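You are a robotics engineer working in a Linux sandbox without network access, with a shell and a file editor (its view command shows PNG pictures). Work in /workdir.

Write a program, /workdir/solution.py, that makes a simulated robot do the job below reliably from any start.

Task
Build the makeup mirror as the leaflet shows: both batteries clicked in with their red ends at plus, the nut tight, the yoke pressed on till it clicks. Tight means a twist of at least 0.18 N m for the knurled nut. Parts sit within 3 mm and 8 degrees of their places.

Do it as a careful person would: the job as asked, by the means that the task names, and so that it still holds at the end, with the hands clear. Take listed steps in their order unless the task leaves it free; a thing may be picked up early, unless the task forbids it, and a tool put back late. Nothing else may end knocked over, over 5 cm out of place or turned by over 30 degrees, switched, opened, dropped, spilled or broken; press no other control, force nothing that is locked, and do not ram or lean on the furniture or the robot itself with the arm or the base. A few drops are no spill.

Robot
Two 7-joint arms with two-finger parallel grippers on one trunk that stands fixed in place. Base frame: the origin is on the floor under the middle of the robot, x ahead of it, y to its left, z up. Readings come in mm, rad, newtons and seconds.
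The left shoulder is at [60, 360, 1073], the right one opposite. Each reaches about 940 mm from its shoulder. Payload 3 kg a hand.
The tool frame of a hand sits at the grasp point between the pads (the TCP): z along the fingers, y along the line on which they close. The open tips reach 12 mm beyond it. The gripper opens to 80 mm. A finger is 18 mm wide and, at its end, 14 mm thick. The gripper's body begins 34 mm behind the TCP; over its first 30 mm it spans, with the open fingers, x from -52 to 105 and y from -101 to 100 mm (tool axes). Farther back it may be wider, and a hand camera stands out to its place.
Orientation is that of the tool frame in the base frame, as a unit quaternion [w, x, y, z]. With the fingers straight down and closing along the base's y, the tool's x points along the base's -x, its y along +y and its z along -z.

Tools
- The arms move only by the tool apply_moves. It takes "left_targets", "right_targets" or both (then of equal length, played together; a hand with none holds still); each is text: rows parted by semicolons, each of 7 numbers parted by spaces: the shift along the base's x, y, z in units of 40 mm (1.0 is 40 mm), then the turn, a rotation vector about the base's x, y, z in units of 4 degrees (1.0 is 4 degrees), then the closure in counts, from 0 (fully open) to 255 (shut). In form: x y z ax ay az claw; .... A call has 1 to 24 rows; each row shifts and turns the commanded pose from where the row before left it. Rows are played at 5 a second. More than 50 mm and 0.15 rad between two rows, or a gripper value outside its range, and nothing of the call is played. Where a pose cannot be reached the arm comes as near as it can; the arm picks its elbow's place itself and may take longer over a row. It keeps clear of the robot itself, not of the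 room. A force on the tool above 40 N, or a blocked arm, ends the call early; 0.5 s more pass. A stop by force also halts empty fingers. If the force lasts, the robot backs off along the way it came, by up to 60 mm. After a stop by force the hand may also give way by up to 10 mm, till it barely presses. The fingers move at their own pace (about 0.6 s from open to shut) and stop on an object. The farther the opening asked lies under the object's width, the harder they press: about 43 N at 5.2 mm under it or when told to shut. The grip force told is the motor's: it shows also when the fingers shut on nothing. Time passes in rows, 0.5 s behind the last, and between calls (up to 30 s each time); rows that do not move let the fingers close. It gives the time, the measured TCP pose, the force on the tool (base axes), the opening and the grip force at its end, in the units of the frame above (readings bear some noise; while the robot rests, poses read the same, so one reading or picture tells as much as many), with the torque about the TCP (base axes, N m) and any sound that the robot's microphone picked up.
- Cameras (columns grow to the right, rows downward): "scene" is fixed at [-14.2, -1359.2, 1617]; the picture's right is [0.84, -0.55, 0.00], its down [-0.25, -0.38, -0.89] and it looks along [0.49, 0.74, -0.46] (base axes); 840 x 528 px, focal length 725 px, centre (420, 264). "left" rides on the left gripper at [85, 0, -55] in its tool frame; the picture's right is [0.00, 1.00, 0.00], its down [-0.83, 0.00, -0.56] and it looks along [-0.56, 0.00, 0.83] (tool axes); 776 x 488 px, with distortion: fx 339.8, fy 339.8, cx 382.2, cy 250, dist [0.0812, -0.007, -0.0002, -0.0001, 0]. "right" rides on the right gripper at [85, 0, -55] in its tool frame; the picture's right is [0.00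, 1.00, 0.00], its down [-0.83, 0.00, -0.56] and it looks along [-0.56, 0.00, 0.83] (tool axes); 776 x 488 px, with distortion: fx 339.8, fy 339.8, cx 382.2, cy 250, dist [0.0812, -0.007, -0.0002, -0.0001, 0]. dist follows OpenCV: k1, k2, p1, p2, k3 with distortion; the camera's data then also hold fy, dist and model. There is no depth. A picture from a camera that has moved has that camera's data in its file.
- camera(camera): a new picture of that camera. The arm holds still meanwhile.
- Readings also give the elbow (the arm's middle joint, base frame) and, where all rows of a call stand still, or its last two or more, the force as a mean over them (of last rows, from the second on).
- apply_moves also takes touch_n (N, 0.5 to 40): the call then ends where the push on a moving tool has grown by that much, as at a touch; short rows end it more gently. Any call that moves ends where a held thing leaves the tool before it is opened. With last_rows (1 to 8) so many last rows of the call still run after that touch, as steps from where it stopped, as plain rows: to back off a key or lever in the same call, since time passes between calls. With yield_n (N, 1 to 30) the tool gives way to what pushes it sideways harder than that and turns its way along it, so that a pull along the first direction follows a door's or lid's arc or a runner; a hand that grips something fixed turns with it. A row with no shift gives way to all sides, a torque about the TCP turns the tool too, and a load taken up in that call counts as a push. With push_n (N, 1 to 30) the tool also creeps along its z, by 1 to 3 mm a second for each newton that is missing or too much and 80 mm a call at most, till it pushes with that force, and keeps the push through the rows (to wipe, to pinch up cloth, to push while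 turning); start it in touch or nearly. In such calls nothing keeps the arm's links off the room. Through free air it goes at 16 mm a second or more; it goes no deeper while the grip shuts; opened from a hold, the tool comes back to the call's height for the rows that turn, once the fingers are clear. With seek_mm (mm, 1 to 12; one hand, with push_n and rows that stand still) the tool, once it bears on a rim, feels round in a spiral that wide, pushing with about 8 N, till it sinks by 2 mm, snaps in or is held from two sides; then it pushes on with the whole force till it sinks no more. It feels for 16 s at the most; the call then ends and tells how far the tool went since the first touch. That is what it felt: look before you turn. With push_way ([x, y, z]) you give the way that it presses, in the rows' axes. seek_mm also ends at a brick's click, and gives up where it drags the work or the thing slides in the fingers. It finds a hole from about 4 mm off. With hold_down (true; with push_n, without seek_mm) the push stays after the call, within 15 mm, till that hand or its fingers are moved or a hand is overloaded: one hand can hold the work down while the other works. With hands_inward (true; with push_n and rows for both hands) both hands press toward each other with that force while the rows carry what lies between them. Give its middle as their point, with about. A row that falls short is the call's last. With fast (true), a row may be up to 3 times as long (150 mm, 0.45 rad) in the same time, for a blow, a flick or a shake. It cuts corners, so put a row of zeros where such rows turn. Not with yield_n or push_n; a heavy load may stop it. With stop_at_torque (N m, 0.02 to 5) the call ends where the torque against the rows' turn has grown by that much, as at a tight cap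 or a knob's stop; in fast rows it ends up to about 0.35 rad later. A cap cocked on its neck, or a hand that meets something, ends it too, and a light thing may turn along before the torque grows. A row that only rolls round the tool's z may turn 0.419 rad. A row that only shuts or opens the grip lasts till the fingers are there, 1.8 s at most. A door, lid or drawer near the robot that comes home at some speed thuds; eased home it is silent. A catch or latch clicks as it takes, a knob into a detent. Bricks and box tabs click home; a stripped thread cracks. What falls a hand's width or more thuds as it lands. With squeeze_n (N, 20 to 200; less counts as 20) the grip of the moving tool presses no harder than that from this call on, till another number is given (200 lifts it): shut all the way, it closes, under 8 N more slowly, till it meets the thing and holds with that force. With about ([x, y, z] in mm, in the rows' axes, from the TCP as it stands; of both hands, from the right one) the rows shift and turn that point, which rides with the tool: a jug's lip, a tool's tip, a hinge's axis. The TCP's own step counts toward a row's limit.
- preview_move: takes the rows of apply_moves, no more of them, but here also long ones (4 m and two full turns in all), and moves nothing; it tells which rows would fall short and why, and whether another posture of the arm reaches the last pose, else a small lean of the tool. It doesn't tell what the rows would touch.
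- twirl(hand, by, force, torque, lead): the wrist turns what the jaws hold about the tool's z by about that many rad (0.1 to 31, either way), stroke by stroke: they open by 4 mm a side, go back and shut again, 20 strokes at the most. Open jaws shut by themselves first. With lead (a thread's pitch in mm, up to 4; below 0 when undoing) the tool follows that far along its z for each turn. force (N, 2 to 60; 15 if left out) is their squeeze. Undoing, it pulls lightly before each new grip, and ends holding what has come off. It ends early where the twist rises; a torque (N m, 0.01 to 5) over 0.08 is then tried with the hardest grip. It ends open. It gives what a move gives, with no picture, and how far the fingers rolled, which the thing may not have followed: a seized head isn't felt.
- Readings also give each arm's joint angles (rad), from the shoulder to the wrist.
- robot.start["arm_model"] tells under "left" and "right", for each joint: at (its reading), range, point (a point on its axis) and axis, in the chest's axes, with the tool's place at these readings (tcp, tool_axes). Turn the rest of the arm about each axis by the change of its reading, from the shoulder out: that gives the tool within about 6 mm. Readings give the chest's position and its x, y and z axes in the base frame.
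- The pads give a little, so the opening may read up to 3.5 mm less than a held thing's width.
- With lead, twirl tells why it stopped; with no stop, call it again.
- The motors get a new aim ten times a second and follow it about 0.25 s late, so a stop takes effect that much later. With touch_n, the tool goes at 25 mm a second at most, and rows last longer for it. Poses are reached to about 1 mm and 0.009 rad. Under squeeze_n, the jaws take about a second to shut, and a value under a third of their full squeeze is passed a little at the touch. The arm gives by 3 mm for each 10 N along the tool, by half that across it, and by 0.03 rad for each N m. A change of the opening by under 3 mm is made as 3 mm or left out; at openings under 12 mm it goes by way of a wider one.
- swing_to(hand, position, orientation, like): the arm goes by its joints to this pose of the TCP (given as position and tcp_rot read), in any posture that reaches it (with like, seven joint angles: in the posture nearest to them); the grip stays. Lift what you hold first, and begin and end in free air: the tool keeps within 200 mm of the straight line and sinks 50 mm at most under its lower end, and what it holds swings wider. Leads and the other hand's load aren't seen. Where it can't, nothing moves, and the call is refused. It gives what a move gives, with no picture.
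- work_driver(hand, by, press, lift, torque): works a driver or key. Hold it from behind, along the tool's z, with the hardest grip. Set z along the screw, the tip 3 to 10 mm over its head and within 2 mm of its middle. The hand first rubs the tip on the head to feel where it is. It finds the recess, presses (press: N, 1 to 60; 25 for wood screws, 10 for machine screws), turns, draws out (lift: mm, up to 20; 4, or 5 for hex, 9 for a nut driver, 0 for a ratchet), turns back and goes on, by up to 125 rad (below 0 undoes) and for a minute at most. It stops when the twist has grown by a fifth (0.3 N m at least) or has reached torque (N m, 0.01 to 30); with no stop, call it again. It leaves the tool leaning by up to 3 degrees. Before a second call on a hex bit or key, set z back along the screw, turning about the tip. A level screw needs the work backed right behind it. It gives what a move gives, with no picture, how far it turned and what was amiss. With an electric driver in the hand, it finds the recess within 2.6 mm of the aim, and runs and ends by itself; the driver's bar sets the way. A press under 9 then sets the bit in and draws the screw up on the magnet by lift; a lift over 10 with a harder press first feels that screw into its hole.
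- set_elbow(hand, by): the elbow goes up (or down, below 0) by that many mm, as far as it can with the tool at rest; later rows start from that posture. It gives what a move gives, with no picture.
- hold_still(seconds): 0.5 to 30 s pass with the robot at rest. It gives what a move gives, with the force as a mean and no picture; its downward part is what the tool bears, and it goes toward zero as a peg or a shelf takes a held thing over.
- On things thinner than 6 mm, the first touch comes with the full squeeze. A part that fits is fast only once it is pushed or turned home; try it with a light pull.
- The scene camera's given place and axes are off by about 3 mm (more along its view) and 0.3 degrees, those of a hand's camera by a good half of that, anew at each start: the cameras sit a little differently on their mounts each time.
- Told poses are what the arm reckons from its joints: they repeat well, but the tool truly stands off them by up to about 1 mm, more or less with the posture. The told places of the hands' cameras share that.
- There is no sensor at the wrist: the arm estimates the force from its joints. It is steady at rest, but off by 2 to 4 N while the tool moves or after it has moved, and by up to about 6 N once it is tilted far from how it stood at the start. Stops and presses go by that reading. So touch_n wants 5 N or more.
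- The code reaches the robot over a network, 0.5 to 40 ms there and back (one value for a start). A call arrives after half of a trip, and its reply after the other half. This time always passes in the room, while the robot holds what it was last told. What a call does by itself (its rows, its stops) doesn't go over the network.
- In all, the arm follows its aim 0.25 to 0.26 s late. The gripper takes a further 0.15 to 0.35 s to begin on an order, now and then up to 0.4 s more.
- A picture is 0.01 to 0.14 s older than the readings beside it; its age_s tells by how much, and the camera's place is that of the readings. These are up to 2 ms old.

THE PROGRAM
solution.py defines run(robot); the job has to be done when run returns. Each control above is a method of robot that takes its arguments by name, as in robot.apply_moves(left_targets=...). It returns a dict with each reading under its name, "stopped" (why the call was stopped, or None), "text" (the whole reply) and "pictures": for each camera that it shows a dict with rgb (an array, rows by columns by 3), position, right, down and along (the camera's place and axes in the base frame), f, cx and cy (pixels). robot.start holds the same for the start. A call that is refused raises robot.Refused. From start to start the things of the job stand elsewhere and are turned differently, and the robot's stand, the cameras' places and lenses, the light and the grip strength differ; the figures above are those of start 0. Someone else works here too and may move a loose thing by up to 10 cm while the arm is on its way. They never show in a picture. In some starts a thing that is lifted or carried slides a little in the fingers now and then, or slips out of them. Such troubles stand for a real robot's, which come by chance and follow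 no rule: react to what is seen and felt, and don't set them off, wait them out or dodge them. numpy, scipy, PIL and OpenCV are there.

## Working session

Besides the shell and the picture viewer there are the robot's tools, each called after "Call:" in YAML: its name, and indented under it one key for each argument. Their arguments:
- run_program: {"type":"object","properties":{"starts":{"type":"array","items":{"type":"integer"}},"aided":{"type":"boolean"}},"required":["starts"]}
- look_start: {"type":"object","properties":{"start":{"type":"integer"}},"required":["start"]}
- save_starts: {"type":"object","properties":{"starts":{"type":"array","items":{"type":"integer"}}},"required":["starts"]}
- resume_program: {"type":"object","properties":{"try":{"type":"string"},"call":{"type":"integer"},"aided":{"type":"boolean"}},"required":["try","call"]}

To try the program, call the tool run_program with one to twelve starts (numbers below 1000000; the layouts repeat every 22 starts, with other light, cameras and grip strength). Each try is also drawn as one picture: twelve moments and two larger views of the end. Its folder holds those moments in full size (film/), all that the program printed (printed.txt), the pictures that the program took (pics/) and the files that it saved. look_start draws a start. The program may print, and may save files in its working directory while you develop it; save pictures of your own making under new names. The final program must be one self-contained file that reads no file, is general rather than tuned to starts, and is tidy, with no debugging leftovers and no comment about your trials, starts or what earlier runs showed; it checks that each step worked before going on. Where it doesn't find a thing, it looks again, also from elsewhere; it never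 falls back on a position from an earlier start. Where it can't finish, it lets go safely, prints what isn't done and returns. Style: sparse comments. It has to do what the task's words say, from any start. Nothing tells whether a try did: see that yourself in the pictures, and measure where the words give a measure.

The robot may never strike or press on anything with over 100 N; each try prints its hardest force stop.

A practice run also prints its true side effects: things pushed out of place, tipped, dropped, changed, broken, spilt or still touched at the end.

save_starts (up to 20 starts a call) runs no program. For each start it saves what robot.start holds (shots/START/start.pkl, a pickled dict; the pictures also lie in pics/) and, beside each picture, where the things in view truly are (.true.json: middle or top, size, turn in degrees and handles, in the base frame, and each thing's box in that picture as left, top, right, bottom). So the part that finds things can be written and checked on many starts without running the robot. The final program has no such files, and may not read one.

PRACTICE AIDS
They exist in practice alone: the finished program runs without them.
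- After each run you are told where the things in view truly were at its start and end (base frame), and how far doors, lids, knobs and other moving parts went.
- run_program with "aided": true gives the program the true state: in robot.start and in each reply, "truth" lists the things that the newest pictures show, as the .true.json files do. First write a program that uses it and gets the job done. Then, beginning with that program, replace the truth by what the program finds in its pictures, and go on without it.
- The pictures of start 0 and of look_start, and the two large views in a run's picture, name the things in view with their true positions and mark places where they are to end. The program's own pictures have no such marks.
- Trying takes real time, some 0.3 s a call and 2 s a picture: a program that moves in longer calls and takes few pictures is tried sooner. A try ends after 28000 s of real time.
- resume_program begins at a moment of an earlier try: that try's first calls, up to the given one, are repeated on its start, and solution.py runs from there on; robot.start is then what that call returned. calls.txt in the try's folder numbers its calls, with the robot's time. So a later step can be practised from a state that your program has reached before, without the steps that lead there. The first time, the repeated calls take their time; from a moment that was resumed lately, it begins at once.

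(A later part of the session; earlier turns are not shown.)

```bash
cd /workdir; cat dev/src/a_vision.py
```

```text
import collections
import functools
import itertools
import math
import re
from dataclasses import dataclass

import cv2
import numpy as np
from scipy import ndimage
from scipy.spatial import cKDTree
from scipy.spatial.transform import Rotation as Rot

X, Y, Z = np.eye(3)
SIDES = (-1, 1)
TABLE = 740.0
inv = np.linalg.inv
norm = np.linalg.norm


# ---------------------------------------------------------------- geometry

def turn(axis, degrees):
    return Rot.from_rotvec(np.radians(degrees) * np.asarray(axis, float)).as_matrix()


def frame(position=(0, 0, 0), rotation=np.eye(3)):
    T = np.eye(4)
    T[:3, :3], T[:3, 3] = rotation, position
    return T


def nudge(six):
    return frame(six[:3], Rot.from_rotvec(six[3:], degrees=True).as_matrix())


def six_of(T):
    return np.r_[T[:3, 3], Rot.from_matrix(T[:3, :3]).as_rotvec(degrees=True)]


def apply(T, points):
    return np.asarray(points, float) @ T[:3, :3].T + T[:3, 3]


def unit(v):
    return v / np.maximum(norm(v, axis=-1, keepdims=True), 1e-9)


def cross(a, b):
    return np.array([a[1] * b[2] - a[2] * b[1], a[2] * b[0] - a[0] * b[2], a[0] * b[1] - a[1] * b[0]])


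def wrap(degrees):
    return (degrees + 180) % 360 - 180


def heading(v):
    return math.degrees(math.atan2(v[1], v[0]))


def line(a, b, spacing):
    a, b = np.asarray(a, float), np.asarray(b, float)
    n = max(2, round(norm(b - a) / spacing))
    share = (np.arange(n) + 1) / (n + 1)
    return a + share[:, None] * (b - a), np.tile(unit(b - a), (n, 1))


def ring(radius, height, count=12):
    angle = np.arange(count) * 2 * np.pi / count
    return np.c_[radius * np.cos(angle), radius * np.sin(angle), np.full(count, height)]


def mirrored(*points):
    return [(s * x, t * y, z) for x, y, z in points for s in SIDES for t in (SIDES if y else (1,))]


def grid_of(xs, ys, zs):
    return np.stack(np.meshgrid(xs, ys, zs), -1).reshape(-1, 3).astype(float)


class Stroke:
    solid = False

    def __init__(self, a, b):
        self.a, self.b = a, b

    def edges(self, eye, spacing):
        yield line(self.a, self.b, spacing)

    def raised(self, height):
        return Stroke(self.a + height * Z, self.b + height * Z)


class Cylinder:
    """Its shown edges are among the end circles (a, b) and the sides (s)."""

    def __init__(self, a, b, radius, shown="abs", solid=True):
        self.a, self.b = np.array(a, float), np.array(b, float)
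        self.radius, self.shown, self.solid = radius, shown, solid
        self.length = norm(self.b - self.a)
        self.axis = (self.b - self.a) / self.length

    def edges(self, eye, spacing):
        away = eye - self.a
        away = away - (away @ self.axis) * self.axis
        e1 = unit(away)
        e2 = np.cross(self.axis, e1)
        count = int(np.clip(2 * np.pi * self.radius / spacing, 12, 120))
        angle = np.linspace(0, 2 * np.pi, count, endpoint=False)[:, None]
        cos, sin = np.cos(angle), np.sin(angle)
        for key, end in (("a", self.a), ("b", self.b)):
            if key in self.shown:
                yield end + self.radius * (cos * e1 + sin * e2), cos * e2 - sin * e1
        if "s" in self.shown and self.radius < 0.8 * norm(away):
            near = self.radius / norm(away)
            for side in SIDES:
                offset = self.radius * (near * e1 + side * math.sqrt(1 - near ** 2) * e2)
                yield line(self.a + offset, self.b + offset, spacing)

    def raised(self, height):
        return Cylinder(self.a + height * Z, self.b + height * Z, self.radius, self.shown, self.solid)

    def skin(self, spacing):
        e1 = unit(np.cross(self.axis, (0.6, 0.7, 0.3)))
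        spokes = np.concatenate([ring(r, 0, max(6, round(2 * np.pi * r / spacing)))
                                 for r in np.arange(self.radius, 0, -2 * spacing)])
        spokes = spokes[:, :2] @ [e1, np.cross(self.axis, e1)]
        return np.concatenate([spokes + middle for middle in np.linspace(self.a, self.b, 2 + int(self.length / spacing))])

    def span(self, origin, rays, shrink):
        origin = origin - self.a
        height, climb = origin @ self.axis, rays @ self.axis + 1e-9
        o, d = origin - height * self.axis, rays - climb[:, None] * self.axis
        dd, od = (d * d).sum(1) + 1e-9, d @ o
        half = np.sqrt(np.maximum(od ** 2 - dd * (o @ o - (self.radius - shrink) ** 2), 0))
        ends = np.sort([(shrink - height) / climb, (self.length - shrink - height) / climb], axis=0)
        return np.maximum((-od - half) / dd, ends[0]), np.minimum((-od + half) / dd, ends[1])


class Box:
    """Its shown edges are those along the named axes."""

    def __init__(self, xs, ys, zs, shown="xyz", solid=True):
        self.limits, self.shown, self.solid = np.sort(np.array([xs, ys, zs], float)), shown, solid

    def edges(self, eye, spacing):
        for axis, key in enumerate("xyz"):
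            i, j = (axis + 1) % 3, (axis + 2) % 3
            for u in self.limits[i] if key in self.shown else ():
                for v in self.limits[j]:
                    ends = np.zeros((2, 3))
                    ends[:, axis], ends[:, i], ends[:, j] = self.limits[axis], u, v
                    yield line(*ends, spacing)

    def raised(self, height):
        return Box(*(self.limits + height * Z[:, None]), self.shown, self.solid)

    def skin(self, spacing):
        return grid_of(*[np.linspace(low, high, 2 + int((high - low) / spacing)) for low, high in self.limits])

    def span(self, origin, rays, shrink):
        t = np.sort([(self.limits[:, 0] + shrink - origin) / (rays + 1e-9),
                     (self.limits[:, 1] - shrink - origin) / (rays + 1e-9)], axis=0)
        return t[0].max(1), t[1].min(1)


def post(radius, low, high, shown="abs"):
    return Cylinder((0, 0, low), (0, 0, high), radius, shown)


def circle(radius, height):
    return Cylinder((0, 0, height - 1), (0, 0, height), radius, "b", solid=False)


def hidden(solids, T, eye, points, shrink):
    origin = apply(inv(T), eye)
    rays = apply(inv(T), points) - origin
    blocked = np.zeros(len(points), bool)
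    for solid in solids:
        if solid.solid:
            enter, leave = solid.span(origin, rays, shrink)
            blocked |= (leave > np.maximum(enter, 0)) & (enter < 1)
    return blocked


def outline(solids, eye, spacing):
    points, tangents = map(np.concatenate, zip(*[edge for solid in solids for edge in solid.edges(eye, spacing)]))
    seen = ~hidden(solids, np.eye(4), eye, points, 0.25)
    return points[seen], tangents[seen]


def fingers(width):
    steps = ((9.5, 0, 15, -9, 12), (10, 8, 20, -19, -9), (11, 9, 27, -45, -19))
    return [Box((-half, half), (side * (width / 2 + inner), side * (width / 2 + outer)), (low, high), "")
            for side in SIDES for half, inner, outer, low, high in steps]


# ---------------------------------------------------------------- pictures

def camera_pose(picture):
    axes = np.column_stack([picture[key] for key in ("right", "down", "along")])
    return frame(picture["position"], Rot.from_matrix(axes).as_matrix())


class View:
    """A hand camera's picture. pose is the camera's, tool the hand's; cover lists what blocks the view."""

    def __init__(self, picture, pose, tool, cover=(), wood=None):
        self.picture, self.pose, self.tool, self.cover, self.wood = picture, pose, tool, list(cover), wood
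        self.eye = pose[:3, 3]
        r, g, b = cv2.split(cv2.GaussianBlur(picture["rgb"].astype(np.float32), (0, 0), 0.7))
        self.tones = cv2.merge([(r + g + b) / 3, r - g, g - b])

    def colours(self):
        return colour_maps(self.picture["rgb"], wood_colour(self) if self.wood is None else self.wood)

    def project(self, points):
        picture = self.picture
        local = apply(inv(self.pose), points)
        x, y = np.moveaxis(np.clip(local[..., :2] / np.maximum(local[..., 2:], 1), -2, 2), -1, 0)
        k1, k2, p1, p2, k3 = picture["dist"]
        r = x * x + y * y
        gain = 1 + r * (k1 + r * (k2 + r * k3))
        return np.stack([picture["f"] * (x * gain + 2 * p1 * x * y + p2 * (r + 2 * x * x)) + picture["cx"],
                         picture["fy"] * (y * gain + 2 * p2 * x * y + p1 * (r + 2 * y * y)) + picture["cy"]], -1)

    def sees(self, points, margin=4):
        pixels = self.project(points)
        seen = ((pixels > margin) & (pixels < np.array(self.tones.shape[1::-1]) - margin)).all(1)
        for solids, T in self.cover:
            seen &= ~hidden(solids, T, self.eye, points, -1)
        return seen

    def sample(self, colour, points):
        """The mean of a colour map over those of the points that are in sight."""
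        seen = self.sees(points)
        if not seen.any():
            return 0.0
        return float(cv2.remap(self.colours[colour], np.float32(self.project(points[seen]))[None], None, cv2.INTER_LINEAR).mean())

    def lookup(self, grid):
        """Pixels for a grid of points, and weights that favour near, unblocked sight."""
        coarse = grid[::3, ::3].reshape(-1, 3)
        weight = self.sees(coarse) * (400 / norm(coarse - self.eye, axis=1)) ** 3
        weight = weight.reshape(grid[::3, ::3].shape[:2]).repeat(3, 0).repeat(3, 1)[:grid.shape[0], :grid.shape[1]]
        return np.float32(self.project(grid)), np.float32(weight)

    def profiles(self, pixels, normals, offsets):
        """Edge strength across each pixel, at the given offsets along its normal."""
        along = normals[:, ::-1] * (1, -1)
        ends = np.r_[offsets[0] - 1, offsets[0] - 0.5, offsets, offsets[-1] + 0.5, offsets[-1] + 1]
        spots = pixels[:, None] + ends[:, None] * normals[:, None]
        rows = [cv2.remap(self.tones, np.float32(spots + k * along[:, None]), None, cv2.INTER_CUBIC,
                          borderMode=cv2.BORDER_REPLICATE) for k in (-1.3, 0, 1.3)]
        mean = sum(rows) / 3
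        across = norm(mean[:, 3:-1] - mean[:, 1:-3], axis=2)
        askew = norm(rows[2] - rows[0], axis=2)[:, 2:-2] / 2.6
        return across, np.maximum(across - askew, 0)


def edge_terms(solids, T, pivot, view, reach):
    """Edge strengths across a model's visible outline, and how a nudge of the pivot moves that outline."""
    eye = apply(inv(T), view.eye)
    points, tangents = outline(solids, eye, norm(eye) / 90)
    points, tangents = apply(T, points), tangents @ T[:3, :3].T
    pixels = view.project(points)
    ahead = view.project(points + 0.1 * tangents) - pixels
    keep = view.sees(points) & (norm(ahead, axis=1) * norm(points - view.eye, axis=1) > 6)
    if not keep.any():
        return None
    points, pixels, normals = points[keep], pixels[keep], unit(ahead[keep])[:, ::-1] * (1, -1)
    moves = [view.project(apply(pivot @ nudge(step) @ inv(pivot), points)) - pixels for step in 0.1 * np.eye(6)]
    slopes = np.stack([(move * normals).sum(1) * 10 for move in moves], 1)
    trust = np.minimum(1, norm(points - view.eye, axis=1) / 100) ** 3
    return (slopes, trust, *view.profiles(pixels, normals, np.arange(-reach, reach + 0.1, 0.5)))


def nearest_edges(across, clean, reach):
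    offsets = np.arange(-reach, reach + 0.1, 0.5)[1:-1]
    before, middle, after = across[:, :-2], across[:, 1:-1], across[:, 2:]
    peaks = (middle >= before) & (middle > after)
    strength = clean[:, 1:-1] ** 2 / (clean[:, 1:-1] ** 2 + 4.0 ** 2) * peaks
    pick = np.arange(len(across)), (strength * np.exp(-(offsets / reach) ** 2)).argmax(1)
    bend = np.minimum(before[pick] - 2 * middle[pick] + after[pick], -1e-6)
    return offsets[pick[1]] + np.clip(0.25 * (before[pick] - after[pick]) / bend, -0.5, 0.5), strength[pick]


def best_nudge(slopes, clean, reach, spread):
    """A seeded random search for the nudge that puts most of the outline on edges."""
    rows, dice = np.arange(len(slopes)), np.random.default_rng(0)
    size = np.minimum(spread, 0.4 * reach / np.maximum(np.sqrt((slopes ** 2).mean(0)), 1e-3))
    leaders = np.zeros((1, 6))
    for scale in (1, 0.4, 0.2, 0.1):
        merit = clean / (clean + 8)
        merit = cv2.GaussianBlur(merit, (0, 0), 1 + 0.2 * reach * scale, sigmaY=0.1)
        merit[:, [0, -1]] = 0
        trials = np.resize(leaders, (1200, 6))
        trials[len(leaders):] += scale * size * dice.normal(size=(1200 - len(leaders), 6))
        columns = np.clip(np.rint(2 * (trials @ slopes.T + reach)), 0, merit.shape[1] - 1).astype(int)
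        scores = merit[rows, columns].mean(1) - 0.002 * ((trials / spread) ** 2).sum(1)
        leaders = trials[np.argsort(-scores)[:12]]
    return leaders[0]


def fit(solids, T, views, spread, pivot=None, search=8):
    """Lays a model's edges on those in the pictures. spread is the doubt (mm, degrees) in the pivot's axes.

    Gives the pose and the share of the visible outline that lies on edges."""
    pivot = T if pivot is None else pivot
    spread = np.maximum(spread, 1e-3)
    grip, total, share = inv(pivot) @ T, np.zeros(6), 0.0
    for stage, reach in enumerate((search, 3, 2.5, 2, 2)):
        moved = pivot @ nudge(total)
        terms = [edge_terms(solids, moved @ grip, moved, view, reach) for view in views]
        terms = [term for term in terms if term is not None]
        if sum(len(term[0]) for term in terms) < 12:
            return T, 0.0
        slopes, trust, across, clean = map(np.concatenate, zip(*terms))
        if stage == 0:
            total = best_nudge(slopes, clean, reach, spread) if search > 3 else total
            continue
        gaps, strength = nearest_edges(across, clean, reach)
        step = np.zeros(6)
        for soft in (0.7 * reach, 0.4 * reach, 0.3 * reach):
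            weights = trust * strength / (1 + ((gaps - slopes @ step) / soft) ** 2) ** 2
            step = np.linalg.solve(slopes.T * weights @ slopes + np.diag(spread ** -2.0),
                                   slopes.T @ (weights * gaps) - total / spread ** 2)
        total = total + step
        share = np.mean(strength * np.exp(-(gaps - slopes @ step) ** 2 / 2))
    return pivot @ nudge(total) @ grip, share


def best(fits):
    return max(fits, key=lambda option: option[1])


PADS = [Stroke((x0, side * y0, z0), (x1, side * y1, z1)) for side in SIDES for x0, y0, z0, x1, y1, z1 in (
    (9, 49.3, 9, 9, 49.35, -5), (9, 41, 10.4, 9, 48, 10.4), (9, 47.9, -5, -9, 48.3, -4.6),
    (-9, 48, -4.4, -9, 40.5, -4.2), (-9, 40.2, -4, -9, 40.15, 1.5), (9, 54.25, 9, 9, 54.25, -5))]


def yoke_arc(degrees):
    a = math.radians(degrees)
    return np.array([67.7 * math.sin(a), 0, -66 * math.cos(a)]) * (1 - 0.022 * math.sin(2 * a) ** 2) + 79.5 * Z


def across(radius, half, shown="abs", solid=True):
    return Cylinder((0, -half, 0), (0, half, 0), radius, shown, solid)


SLOT = 27.0
ROD = [post(5.4, 16, 76, "s"), post(5.9, 76, 92, "s"), post(5, 92, 94, "")]
BLADE = [Box((-4.35, 4.35), (-2.35, 2.35), (94, 108))]
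HOLDERS = [solid for y in (-SLOT, SLOT) for s in SIDES for solid in (
    Box((26 * s, 29.5 * s), (y - 9, y + 9), (16, 30.7), "y"),
    Box((17 * s, 23 * s), (y + 7.5, y + 10.4), (16, 27.2), "x"),
    Box((17 * s, 23 * s), (y - 7.5, y - 10.4), (16, 27.2), "x"),
    Stroke((34, y + 0.8 * s, 16), (43.5, y + 0.8 * s, 16)),
    Stroke((38.7 + 0.8 * s, y - 4.8, 16), (38.7 + 0.8 * s, y + 4.8, 16)))]
BASE = [post(64.8, 0, 15.7, "b"), circle(57.7, 16)] + HOLDERS + ROD + BLADE
BATTERY = [Cylinder((-24.5, 0, 0), (11.5, 0, 0), 7), Cylinder((11.5, 0, 0), (24, 0, 0), 7, "bs")]
COVER = [post(64.8, 0, 24, "ab"), post(13.7, 24, 38.8, "bs"), circle(6.2, 38.8), circle(61, 0)]
COLUMN = [post(10.92, 0.6, 24.3)] + [circle(r, 12.45 + s * h) for s in SIDES for r, h in ((6.11, 11.65), (7.23, 12.5), (10.45, 12.5))]
NUT = [post(15.55, 0, 11.9, "ab"), circle(6.2, 11.9), circle(7.5, 0)]
YOKE = [post(10.45, 0.3, 20.7)] + [solid for s in SIDES for solid in (
    Box((60.2 * s, 76 * s), (-8.45, 8.45), (72.5, 91.3), "xz"), Stroke((76 * s, -8, 91.3), (76 * s, 8, 91.3)),
    *[Cylinder(yoke_arc(s * a), yoke_arc(s * (a + 10)), 4.06, "s") for a in range(5, 80, 10)])]
HEAD = [across(57.8, 5), across(53.75, 8.2, "ab"), across(43.6, 8.2, "ab", solid=False)] + [
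    Box((56 * s, 71.6 * s), (-3.8, 3.8), (-7.3, 7.3)) for s in SIDES]


def ramp(values, low, high):
    return np.clip((values - low) / (high - low), 0, 1)


def wood_colour(view):
    x, y = np.mgrid[520:900:8, -620:340:8]
    points = np.c_[x.ravel(), y.ravel(), np.full(x.size, TABLE)]
    u, v = view.project(points[view.sees(points)]).astype(int).T
    colours = view.picture["rgb"][v, u].astype(float)
    warmth = (colours[:, 0] + 4) / (colours[:, 2] + 4)
    return np.median(colours[warmth > 0.8 * np.percentile(warmth, 90)], 0)


def colour_maps(rgb, wood):
    """How much each pixel looks like each material, judged against the table's wood."""
    smooth = cv2.GaussianBlur(rgb.astype(np.float32), (0, 0), 0.8)
    r, g, b = cv2.split(np.log((smooth + 4) / np.float32(wood + 4)))
    hue, warmth = r - 2 * g + b, (r - b) / 2
    plain = ramp(warmth, -0.14, -0.22) * ramp(hue, 0.2, 0.1)
    maps = dict(copper=ramp(hue, 0.05, 0.12) * ramp(hue, 0.6, 0.4) * ramp(warmth, -0.25, -0.15),
                brass=ramp(hue, -0.08, -0.16), blue=ramp(g - b, -0.45, -0.65) * ramp(r - g, 0, -0.25),
                red=ramp(hue, 0.3, 0.6) * ramp(r - g, -0.1, 0.15), white=plain * ramp(g, 0.4, 0.6),
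                grey=plain * ramp(g, 0.7, 0.55), dark=ramp(g, -0.2, -0.6),
                wood=ramp(abs(hue), 0.1, 0.05) * ramp(warmth, -0.16, -0.08))
    maps.update({"no " + name: 1 - values for name, values in maps.items()})
    return maps


def detect(probes, stance, yaws, views, area, cell, count=3):
    """Slides a pattern of (colour, points) over an area; gives the best (score, pose) pairs."""
    probes = [(colour, apply(stance, points)) for colour, points in probes]
    pad = int(max(norm(points[:, :2], axis=1).max() for _, points in probes) / cell) + 2
    xs, ys = (np.arange(low - pad * cell, high + pad * cell, cell) for low, high in area)
    grid = np.stack(np.meshgrid(xs, ys, [0.0], indexing="ij"), -1)[:, :, 0]
    shape = len(xs) - 2 * pad, len(ys) - 2 * pad

    @functools.cache
    def lookups(height):
        return [view.lookup(grid + height * Z) for view in views]

    @functools.cache
    def layer(colour, height):
        total = sum(weight * cv2.remap(view.colours[colour], pixels, None, cv2.INTER_LINEAR)
                    for view, (pixels, weight) in zip(views, lookups(height)))
        return (total + 0.004) / (sum(weight for _, weight in lookups(height)) + 0.01)

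    top, top_yaw = np.zeros(shape, np.float32), np.zeros(shape)
    for yaw in yaws:
        score = np.ones(shape, np.float32)
        for colour, points in probes:
            total = np.zeros(shape, np.float32)
            for x, y, z in points @ turn(Z, yaw).T:
                i, j = pad + round(x / cell), pad + round(y / cell)
                total += layer(colour, 2 * round(z / 2))[i:i + shape[0], j:j + shape[1]]
            score *= total / len(points)
        top_yaw[score > top] = yaw
        top = np.maximum(top, score)
    found = []
    for _ in range(count):
        i, j = np.unravel_index(top.argmax(), shape)
        pose = frame((xs[i + pad], ys[j + pad], 0), turn(Z, top_yaw[i, j])) @ stance
        found.append((float(top[i, j]) ** (1 / len(probes)), pose))
        cv2.circle(top, (int(j), int(i)), int(20 / cell), 0, -1)
    return found


def carve(colours, views, area, known, cell=3):
    """A grid over an area, and for each colour the cells that show it and lie off the known points."""
    grid = np.stack(np.meshgrid(*[np.arange(*limits, cell) for limits in (*area, (TABLE, TABLE + 51 * cell))], indexing="ij"), -1)
    lookups = [view.lookup(grid.reshape(len(grid), -1, 3)) for view in views]
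    seen = sum(weight > 0 for _, weight in lookups).reshape(grid.shape[:3])

    def votes(colour):
        return sum((weight > 0) * cv2.remap(view.colours[colour], pixels, None, cv2.INTER_LINEAR)
                   for view, (pixels, weight) in zip(views, lookups)).reshape(seen.shape)

    possible = (votes("wood") < 0.7) & (seen > 1)
    shapes = [possible & (votes(colour) > 0.45 * seen + 0.2) for colour in colours]
    for shape in shapes:
        shape[shape] = known.query(grid[shape], distance_upper_bound=6)[0] > 5
    return grid, shapes


def detect_tilted(probes, views, area, known, count=8, cell=3):
    """A seeded random search for a pattern of (colour, points) at any tilt; gives the best (score, pose) pairs."""
    grid, shapes = carve([colour for colour, _ in probes], views, area, known, cell)
    if not all(shape.any() for shape in shapes):
        return []
    fields = [ndimage.distance_transform_edt(~shape, cell) for shape in shapes]
    middle = np.mean(probes[0][1], 0)
    patterns = [points - middle for _, points in probes]

    def misfit(turns, places, scale):
        cells = [(points @ turns.as_matrix().transpose(0, 2, 1) + places[:, None] - grid[0, 0, 0]) / cell for points in patterns]
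        gaps = [ndimage.map_coordinates(field, np.moveaxis(at, -1, 0), order=1, cval=50) for field, at in zip(fields, cells)]
        return np.mean([(gap ** 2 / (gap ** 2 + scale ** 2)).mean(1) for gap in gaps], 0)

    dice, size = np.random.default_rng(0), norm(patterns[0], axis=1).max()
    turns = Rot.random(8000, dice)
    places = dice.choice(grid[shapes[0]], len(turns)) - turns.apply(dice.choice(patterns[0], len(turns)))
    for scale in (20, 12, 7, 4, 2.5):
        costs = misfit(turns, places, scale)
        for _ in range(14):
            steps = 0.5 * scale * dice.random((len(turns), 1)) * dice.normal(size=(2, len(turns), 3))
            new_turns, new_places = Rot.from_rotvec(1.5 * steps[0] / size) * turns, places + steps[1]
            new_costs = misfit(new_turns, new_places, scale)
            better = (new_costs < costs)[:, None]
            turns = Rot.from_quat(np.where(better, new_turns.as_quat(), turns.as_quat()))
            places, costs = np.where(better, new_places, places), np.minimum(new_costs, costs)
        kept = np.argsort(costs)[:len(costs) // 3]
        turns, places, costs = turns[kept], places[kept], costs[kept]
    return [(1 - cost, frame(place - R @ middle, R)) for cost, place, R in zip(costs[:count], places, turns.as_matrix())]
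```

```bash
cd /workdir; cat dev/src/a2_parts.py dev/src/b_arm.py
```

```text
# ---------------------------------------------------------------- finding the parts

def on_table(height, rotation=np.eye(3)):
    return frame((0, 0, TABLE + height), rotation)


def upright_ring(radius, y, angles):
    return [(radius * math.sin(a), y, radius * math.cos(a)) for a in np.radians(angles)]


@dataclass
class Stance:
    """A way for a thing to lie: the (colour, points) that show it, its pose at the origin, and the yaws and
    heights to try."""
    colours: list
    pose: np.ndarray
    yaws: range = range(1)
    lifts: tuple = (0,)


SHEET = frame((0, 0, 0), turn(X, -30))
LEAFLET = [Box((-211, 211), (0, 2), (0, 305))]
SOLIDS = {"leaflet": LEAFLET, "base": BASE, "head": HEAD, "yoke": YOKE, "cover": COVER, "battery": BATTERY, "nut": NUT,
          "column": COLUMN, "battery rest": [Box((-45, 45), (-40, 40), (-15, -7))],
          "yoke rest": [Box((-40, 40), (-40, 40), (-12, 0)), post(4, 0, 15)],
          "head rest": [Box((-85, 85), (-40, 40), (-73, -61))] + [Box((60 * s, 77 * s), (-9, 9), (-61, 5.5)) for s in SIDES]}
BATTERY_COLOURS = [("blue", grid_of(range(-20, 8, 6), 0, 0)), ("red", grid_of((15, 19, 22), 0, 0)),
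                   ("no blue", grid_of((-18, -6, 6), (-12, 12), 0))]
YOKE_COLOURS = [("copper", [yoke_arc(a) for a in range(-75, 76, 10)]), ("copper", ring(6, 18, 6)),
                ("copper", mirrored((74.5, 0, 90), (68, 7, 90), (62, 7, 90)))]
COVER_COLOURS = [("white", np.r_[ring(60, 24, 16), ring(35, 24, 8)]), ("no white", ring(80, 14, 16)),
                 ("no copper", ring(66, 20, 16)), ("white", ring(30, 24, 16))]
NUT_COLOURS = [("brass", ring(11, 12)), ("no brass", ring(22, 10))]
COLUMN_COLOURS = [("copper", np.r_[ring(8.8, 24, 8), ring(4, 6, 4)]), ("no copper", ring(19, 20))]
LAID_OUT = {
    "leaflet": Stance([("white", grid_of(range(-200, 201, 50), 0, (8, 40))), ("white", grid_of((-204, 204), 0, (8, 40))),
                       ("wood", grid_of(range(-200, 201, 25), -9, -5)), ("no white", grid_of((-220, 220), -2, (-3, 3)))],
                      on_table(0) @ SHEET, range(-135, -44, 2)),
    "base": Stance([("copper", ring(61.5, 16, 16)), ("white", ring(53, 16, 16)), ("no white", ring(70, 16))], on_table(0)),
    "head": Stance([("copper", upright_ring(58, 0, range(-70, 71, 14))), ("white", upright_ring(49, 8, range(0, 360, 20))),
                    ("no white", upright_ring(38, 8, range(0, 360, 30))), ("no wood", mirrored((66, 0, 7)))],
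                   on_table(73), range(0, 360, 5)),
    "yoke": Stance(YOKE_COLOURS + [("no copper", mirrored((18, 14, 16), (35, 14, 24), (48, 14, 34)))], on_table(12), range(0, 180, 3)),
    "cover": Stance(COVER_COLOURS, on_table(0)),
    "battery": Stance(BATTERY_COLOURS, on_table(15), range(0, 360, 10)),
    "nut": Stance(NUT_COLOURS + [("no white", ring(26, 10))], on_table(0)),
    "column": Stance(COLUMN_COLOURS + [("dark", ring(2, 24, 4)), ("no white", ring(26, 12))], on_table(0)),
}
ON_ITS_SIDE = turn(Y, 90)
FALLEN = {
    "base": [LAID_OUT["base"]],
    "head": [Stance(LAID_OUT["head"].colours, on_table(73), range(0, 360, 5), (0, 106)),
             Stance([("copper", upright_ring(56, 5, range(0, 360, 20))), ("white", upright_ring(49, 8, range(0, 360, 20))),
                     ("no white", upright_ring(38, 8, range(0, 360, 30))), ("brass", mirrored((64, 0, 3), (68, 0, -3)))],
                    on_table(8.2, turn(X, 90)), range(0, 180, 4), (0, 12))],
    "yoke": [Stance(LAID_OUT["yoke"].colours, on_table(0), range(0, 180, 3), (0, 12, 94)),
             Stance(YOKE_COLOURS + [("no copper", mirrored((18, 0, 32), (35, 0, 42), (25, 0, 2), (48, 0, 14), (45, 0, 75)))],
                    on_table(10.4, turn(X, 91)), range(0, 360, 3), (0, 12))],
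    "cover": [Stance(COVER_COLOURS, on_table(0), lifts=(0, 12, 16)), Stance(COVER_COLOURS, on_table(38.8, turn(X, 180)), lifts=(0, 12))],
    "battery": [Stance(BATTERY_COLOURS, on_table(7), range(0, 360, 10), (0, 8, 16, 24))],
    "nut": [Stance(NUT_COLOURS, on_table(0), lifts=(0, 12, 40, 80, 90)),
            Stance([("brass", grid_of(0, (-11, -5, 5, 11), (3, 9))), ("no brass", grid_of(0, (-9, 0, 9), (-14, 26)))],
                   on_table(15.5, ON_ITS_SIDE), range(0, 180, 10))],
    "column": [Stance(COLUMN_COLOURS + [("no copper", ring(2, 24, 4))], on_table(0), lifts=(0, 12, 40, 55)),
               Stance([("copper", grid_of(-6, (-6, 0, 6), (3, 12, 21))), ("no copper", grid_of(0, (-17, 17), (3, 12, 21))),
                       ("no copper", grid_of(0, (-7, 0, 7), (-12, 37)))], on_table(10.8, ON_ITS_SIDE), range(0, 180, 10), (0, 12, 40))],
    "head rest": [Stance([("no wood", mirrored((78, 33, -61), (40, 33, -61), (0, 33, -61), (30, 0, -61))),
                          ("wood", mirrored((95, 25, -73), (60, 50, -73), (0, 50, -73)))], on_table(73), range(0, 180, 3))],
}
TILTED = {
    "head": [("copper", upright_ring(56, 4, range(0, 360, 20))), ("white", upright_ring(49, 8, range(0, 360, 20))),
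             ("brass", mirrored((65, 0, 0)))],
    "yoke": [("copper", [yoke_arc(a) for a in range(-75, 76, 10)] + mirrored((68, 0, 75), (68, 0, 87), (4, 0, 4), (4, 0, 17)))],
    "cover": [("white", np.r_[ring(62, 22), ring(62, 4), ring(35, 23, 6), ring(10, 37, 6)])],
    "battery": BATTERY_COLOURS[:2],
    "nut": [("brass", np.r_[ring(14, 2), ring(14, 10)])],
    "column": [("copper", np.r_[ring(9, 2), ring(9, 23)])],
}
SKINS = {name: np.concatenate([solid.skin(14 if name == "leaflet" else 6) for solid in solids if solid.solid])
         for name, solids in SOLIDS.items()}
ON_TABLE = np.array([4, 4, 0.8, 0.2, 0.2, 4])
ANYHOW = np.array([5, 5, 6, 8, 8, 8])
ROUND = ("cover", "column", "nut")
WHOLE_TABLE = (400, 1130), (-720, 480)


def upright_pivot(T):
    return frame(T[:3, 3])


def middle_of(name, T):
    return apply(T, SKINS[name].mean(0))


def levelled(name, T):
    """The same pose, rolled so that the y axis of a lying cylinder is level."""
    if name != "battery" and (name not in ROUND or abs(T[2, 2]) > 0.999):
        return T
    axis = T[:3, 0 if name == "battery" else 2]
    side = unit(np.cross(Z, axis))
    columns = [axis, side, np.cross(axis, side)] if name == "battery" else [np.cross(side, axis), side, axis]
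    return frame(T[:3, 3], np.column_stack(columns))


def settled(name, T):
    """The same pose, raised if it reaches into the table."""
    return shifted(T, max(0, TABLE - apply(T, SKINS[name])[:, 2].min()) * Z)


def sightings(name, stances, views, area=WHOLE_TABLE, known=None):
    """The poses in which a thing seems to lie in an area, the likeliest first; also those in which it leans on known points."""
    found = []
    for stance, lift in [(stance, lift) for stance in stances for lift in stance.lifts]:
        for score, T in detect(stance.colours, shifted(stance.pose, lift * Z), stance.yaws, views, area, 3):
            if score > 0.6:
                near = sorted(views, key=lambda view: norm(view.eye - T[:3, 3]))[:4]
                T, share = fit(SOLIDS[name], T, near, ON_TABLE, upright_pivot(T))
                found.append((score ** 2 * share, T))
    for score, T in detect_tilted(TILTED[name], views, area, known) if known and name in TILTED else ():
        T, share = fit(SOLIDS[name], T, views, ANYHOW, frame(middle_of(name, T)), 10)
        skin = apply(T, SKINS[name])
        if skin[:, 2].min() > TABLE - 4:
            found.append((score ** 2 * share * (0.8 if known.query(skin)[0].min() < 7 else 0.6), T))
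    found.sort(key=lambda pair: -pair[0])
    log('sightings', name, ' '.join('%.2f %s z%.2f' % (m, f1(T[:3, 3]), T[2, 2]) for m, T in found[:4]))  #D
    poses = [T for merit, T in found if merit > 0.13]
    spots = np.array([middle_of(name, T)[:2] for T in poses])
    return [T for i, T in enumerate(poses) if (norm(spots[:i] - spots[i], axis=1) > 13).all()]


# ---------------------------------------------------------------- arms

DOWN = np.diag([-1.0, 1.0, -1.0])
OPEN = 80.0
Posture = collections.namedtuple("Posture", "wrist forearm pin bend roll")


class Trouble(Exception):
    """A step did not go as planned."""


def hand(yaw, lean=0.0, roll=0.0):
    """Fingers down with the camera toward yaw + 180; lean raises the camera's side."""
    return turn(Z, yaw) @ turn(X, roll) @ turn(Y, lean) @ DOWN


def shifted(T, by):
    return frame(T[:3, 3] + by, T[:3, :3])


def lifted(T, by):
    """A hand pose drawn back as steeply as it can be without a finger crossing the gap between them."""
    return shifted(T, by * unit(Z - T[2, 1] * T[:3, 1]))


def spins(axis, angles):
    return [frame(rotation=turn(axis, angle)) for angle in angles]


def tilt_and_yaw(T):
    axis = np.cross(-Z, T[:3, 2])
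    tilt = unit(axis) * math.atan2(norm(axis), -T[2, 2])
    return tilt, heading(-Rot.from_rotvec(-tilt).apply(T[:3, 0]))


def gap(A, B):
    return norm(A[:3, 3] - B[:3, 3]), norm(six_of(inv(A) @ B)[3:])


class Arm:
    def __init__(self, robot, side):
        self.robot, self.side, self.reading, self.opening = robot, side, robot.start, OPEN
        chest = frame(robot.start["chest position"], np.transpose(robot.start["chest axes"]))
        self.shoulder = apply(chest, robot.start["arm_model"][side]["point"][0])
        model = robot.start["arm_model"][side]
        self.roll_range = np.sort(np.degrees(model["range"][6]) * np.dot(model["axis"][6], model["tool_axes"][2]))
        self.told_mount = inv(self.pose) @ camera_pose(robot.start["pictures"][side])
        self.mount, self.calibrated, self.wood, self.clicked = self.told_mount, False, None, False

    def read(self, name):
        return np.array(self.reading[f"{self.side}_{name}"], float)

    @property
    def pose(self):
        return frame(self.read("position"), Rot.from_quat(np.roll(self.read("tcp_rot"), -1)).as_matrix())

    @property
    def width(self):
        return float(self.read("grip_width"))

    def posture(self, T):
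        """Estimates the wrist's centre, the directions of the forearm and the wrist's pin, and its bend and roll."""
        flange, z = apply(T, (0, 0, -207)), T[:3, 2]
        wrist = flange - 88 * unit(flange - self.shoulder)
        for _ in range(3):
            span = wrist - self.shoulder
            length = min(max(norm(span), 100), 719)
            corner = math.acos((length ** 2 + 393 ** 2 - 327 ** 2) / (2 * length * 393)) + 0.21
            across_arm = unit(cross(Z, span))
            forearm = (math.cos(corner) * span + math.sin(corner) * cross(across_arm, span)) / norm(span)
            pin = cross(forearm, z)
            sign = 1 if pin @ across_arm > -0.3 * norm(pin) else -1
            pin = sign * unit(pin)
            wrist = flange - 88 * cross(z, pin)
        bend = sign * math.degrees(math.acos(np.clip(forearm @ z, -1, 1)))
        roll = math.degrees(math.atan2(cross(pin, T[:3, 1]) @ z, pin @ T[:3, 1]))
        middle = self.roll_range.mean()
        return Posture(wrist, forearm, pin, bend, middle + wrap(roll - middle))

    def slack(self, T):
        """How far a pose lies inside the arm's reach; below 0 it is out of reach."""
        wrist, _, _, bend, roll = self.posture(T)
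        # With the wrist nearly straight, the forearm takes over some of the roll.
        spare_roll = min(roll - self.roll_range[0], self.roll_range[1] - roll) - 5 + max(0, 25 - abs(bend))
        return min(714 - norm(wrist - self.shoulder), bend + 10, 3 * spare_roll)

    def route(self, start, goal, step=40.0, other_way=False):
        """Poses from start to goal, turning the way round that keeps the wrist in its range."""
        (tilt0, yaw0), (tilt1, yaw1) = tilt_and_yaw(start), tilt_and_yaw(goal)
        radial0, radial1 = (heading(T[:3, 3] - self.shoulder) for T in (start, goal))
        wanted = radial1 - radial0 - (self.posture(goal).roll - self.posture(start).roll)
        swing = wrap(yaw1 - yaw0)
        if abs(swing) > 20:
            swing += 360 * round((wanted - swing) / 360)
        swing -= other_way * math.copysign(360, swing)
        shift = goal[:3, 3] - start[:3, 3]
        tilting = np.degrees(tilt1 - tilt0)
        angle = max(norm(tilting + swing * Rot.from_rotvec(tilt).apply(Z)) for tilt in (tilt0, tilt1))
        count = math.ceil(max(norm(shift) / step, max(angle, math.hypot(swing, norm(tilting))) / 8, 1))
        speeds = np.r_[0.3, 0.7, np.ones(count - 2), 0.7, 0.3] if count > 1 else np.ones(1)
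        return [frame(start[:3, 3] + k * shift, Rot.from_rotvec(tilt0 + k * (tilt1 - tilt0)).as_matrix()
                      @ hand(yaw0 + k * swing)) for k in np.cumsum(speeds) / speeds.sum()]

    def rows(self, start, poses):
        claw = round(255 * (1 - self.opening / OPEN))
        for a, b in zip([start] + poses, poses):
            spin = Rot.from_matrix(b[:3, :3] @ a[:3, :3].T).as_rotvec(degrees=True)
            yield " ".join(f"{v:.4f}" for v in np.r_[(b[:3, 3] - a[:3, 3]) / 40, spin / 4]) + f" {claw}"

    def misses(self, poses):
        """Asks the robot where along the poses the arm would fall short; counts from the end, which is 0."""
        poses = poses[::-math.ceil(len(poses) / 24)][::-1]
        try:
            text = self.robot.preview_move(**{f"{self.side}_targets": ";".join(self.rows(self.pose, poses))})["text"]
        except self.robot.Refused:
            return [0]
        listed = re.search(r"fall short: rows? ([\d, ]+)", text)
        if listed: log('preview', text[:200])  #D
        return [len(poses) - int(row) for row in re.findall(r"\d+", listed[1])] if listed else []

    def reaches(self, *goals, by=()):
        """Whether the arm would get to each of the goals in turn, after going by some poses."""
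        poses = list(by)
        for goal in goals:
            poses += self.route(poses[-1] if poses else self.pose, goal)
            if 0 in self.misses(poses):
                return False
        return True

    def play(self, poses, **options):
        """Moves through the poses; gives why the robot stopped early, or None."""
        rows = list(self.rows(self.pose, poses))
        for i in range(0, len(rows), 24):
            self.reading = self.robot.apply_moves(**{f"{self.side}_targets": ";".join(rows[i:i + 24])}, **options)
            self.clicked |= bool(re.search(r"^heard.*(snap|click)", self.reading["text"], re.M))
            if self.reading["stopped"]:
                break
        log_move(self, poses[-1], len(rows), options)  #D
        return self.reading["stopped"]

    def move(self, goal, step=40.0, **options):
        return self.play(self.route(self.pose, goal, step), **options)

    def go(self, goal, step=40.0, within=None, **options):
        """A move through free air."""
        for _ in range(3):
            stopped = self.move(goal, step, **options)
            if stopped:
                raise Trouble(stopped)
            distance, angle = gap(self.pose, goal)
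            if distance < (within or 3) and angle < (within or 2) or max(distance, angle) > 15:
                break
        if distance > 4 or angle > 3:
            raise Trouble("a pose was out of reach")

    def lower(self, depth, force=8, step=4.0):
        """Goes straight down till it touches something; tells whether it did."""
        return bool(self.move(shifted(self.pose, -depth * Z), step, touch_n=force))

    def rise(self, height, step=20.0):
        stopped = self.move(shifted(self.pose, height * Z), step)
        if stopped:
            raise Trouble(stopped)

    def spin(self, degrees, step=20.0, **options):
        """Turns the downward hand about its own axis, anticlockwise from above."""
        count = math.ceil(abs(degrees) / step + 1e-6)
        speeds = np.r_[0.4, np.ones(count), 0.4]
        return self.play([self.pose @ spin for spin in spins(-Z, degrees * np.cumsum(speeds) / speeds.sum())], **options)

    def seek(self):
        """Feels round for the hole under a part that bears on a rim."""
        self.play([self.pose] * 3, push_n=10, seek_mm=6, push_way=[0, 0, -1])

    def press(self):
        """Presses straight down, harder each time, till something has clicked; tells whether it has."""
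        for force, step in ((24, 1.2), (32, 1.2), (39, 1.2), (39, 2.5), (39, 4)):
            self.lower(22, force, step)
            if self.clicked:
                return True
        return False

    def untwist(self):
        """Brings the joints back to their usual posture, high over the table."""
        self.rise(max(1100 - self.pose[2, 3], 10))
        self.reading = self.robot.swing_to(hand=self.side, position=[620, math.copysign(220, self.shoulder[1]), 1120],
                                           orientation=[0, 0, 1, 0], like=list(self.robot.start[f"{self.side}_joint angles"]))
        log_move(self, self.pose, 0, {'swing': np.degrees(self.read("joint angles")).round()})  #D

    def jaws(self, opening):
        self.opening = opening
        self.play([self.pose] * 2)
        return self.width

    def view_of(self, picture):
        tool = camera_pose(picture) @ inv(self.told_mount)
        return View(picture, tool @ self.mount, tool, [(fingers(self.width), tool)], self.wood)

    def look(self):
        view = self.view_of(self.robot.camera(camera=self.side)["pictures"][self.side])
        note_view(view, self)  #D
        return view

    def calibrate(self, picture):
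        """Corrects the camera's mount by where the open fingers show in a picture."""
        camera = camera_pose(picture)
        tool = camera @ inv(self.told_mount)
        seen, share = fit(PADS, tool, [View(picture, camera, tool)], np.array([1.5, 1.5, 2.5, 0.15, 0.15, 0.15]), camera, 30)
        log('calib', self.side, f2(six_of(inv(tool) @ seen)), '%.2f' % share)  #D
        if share > 0.65:
            self.mount, self.calibrated = inv(seen) @ camera, True
```

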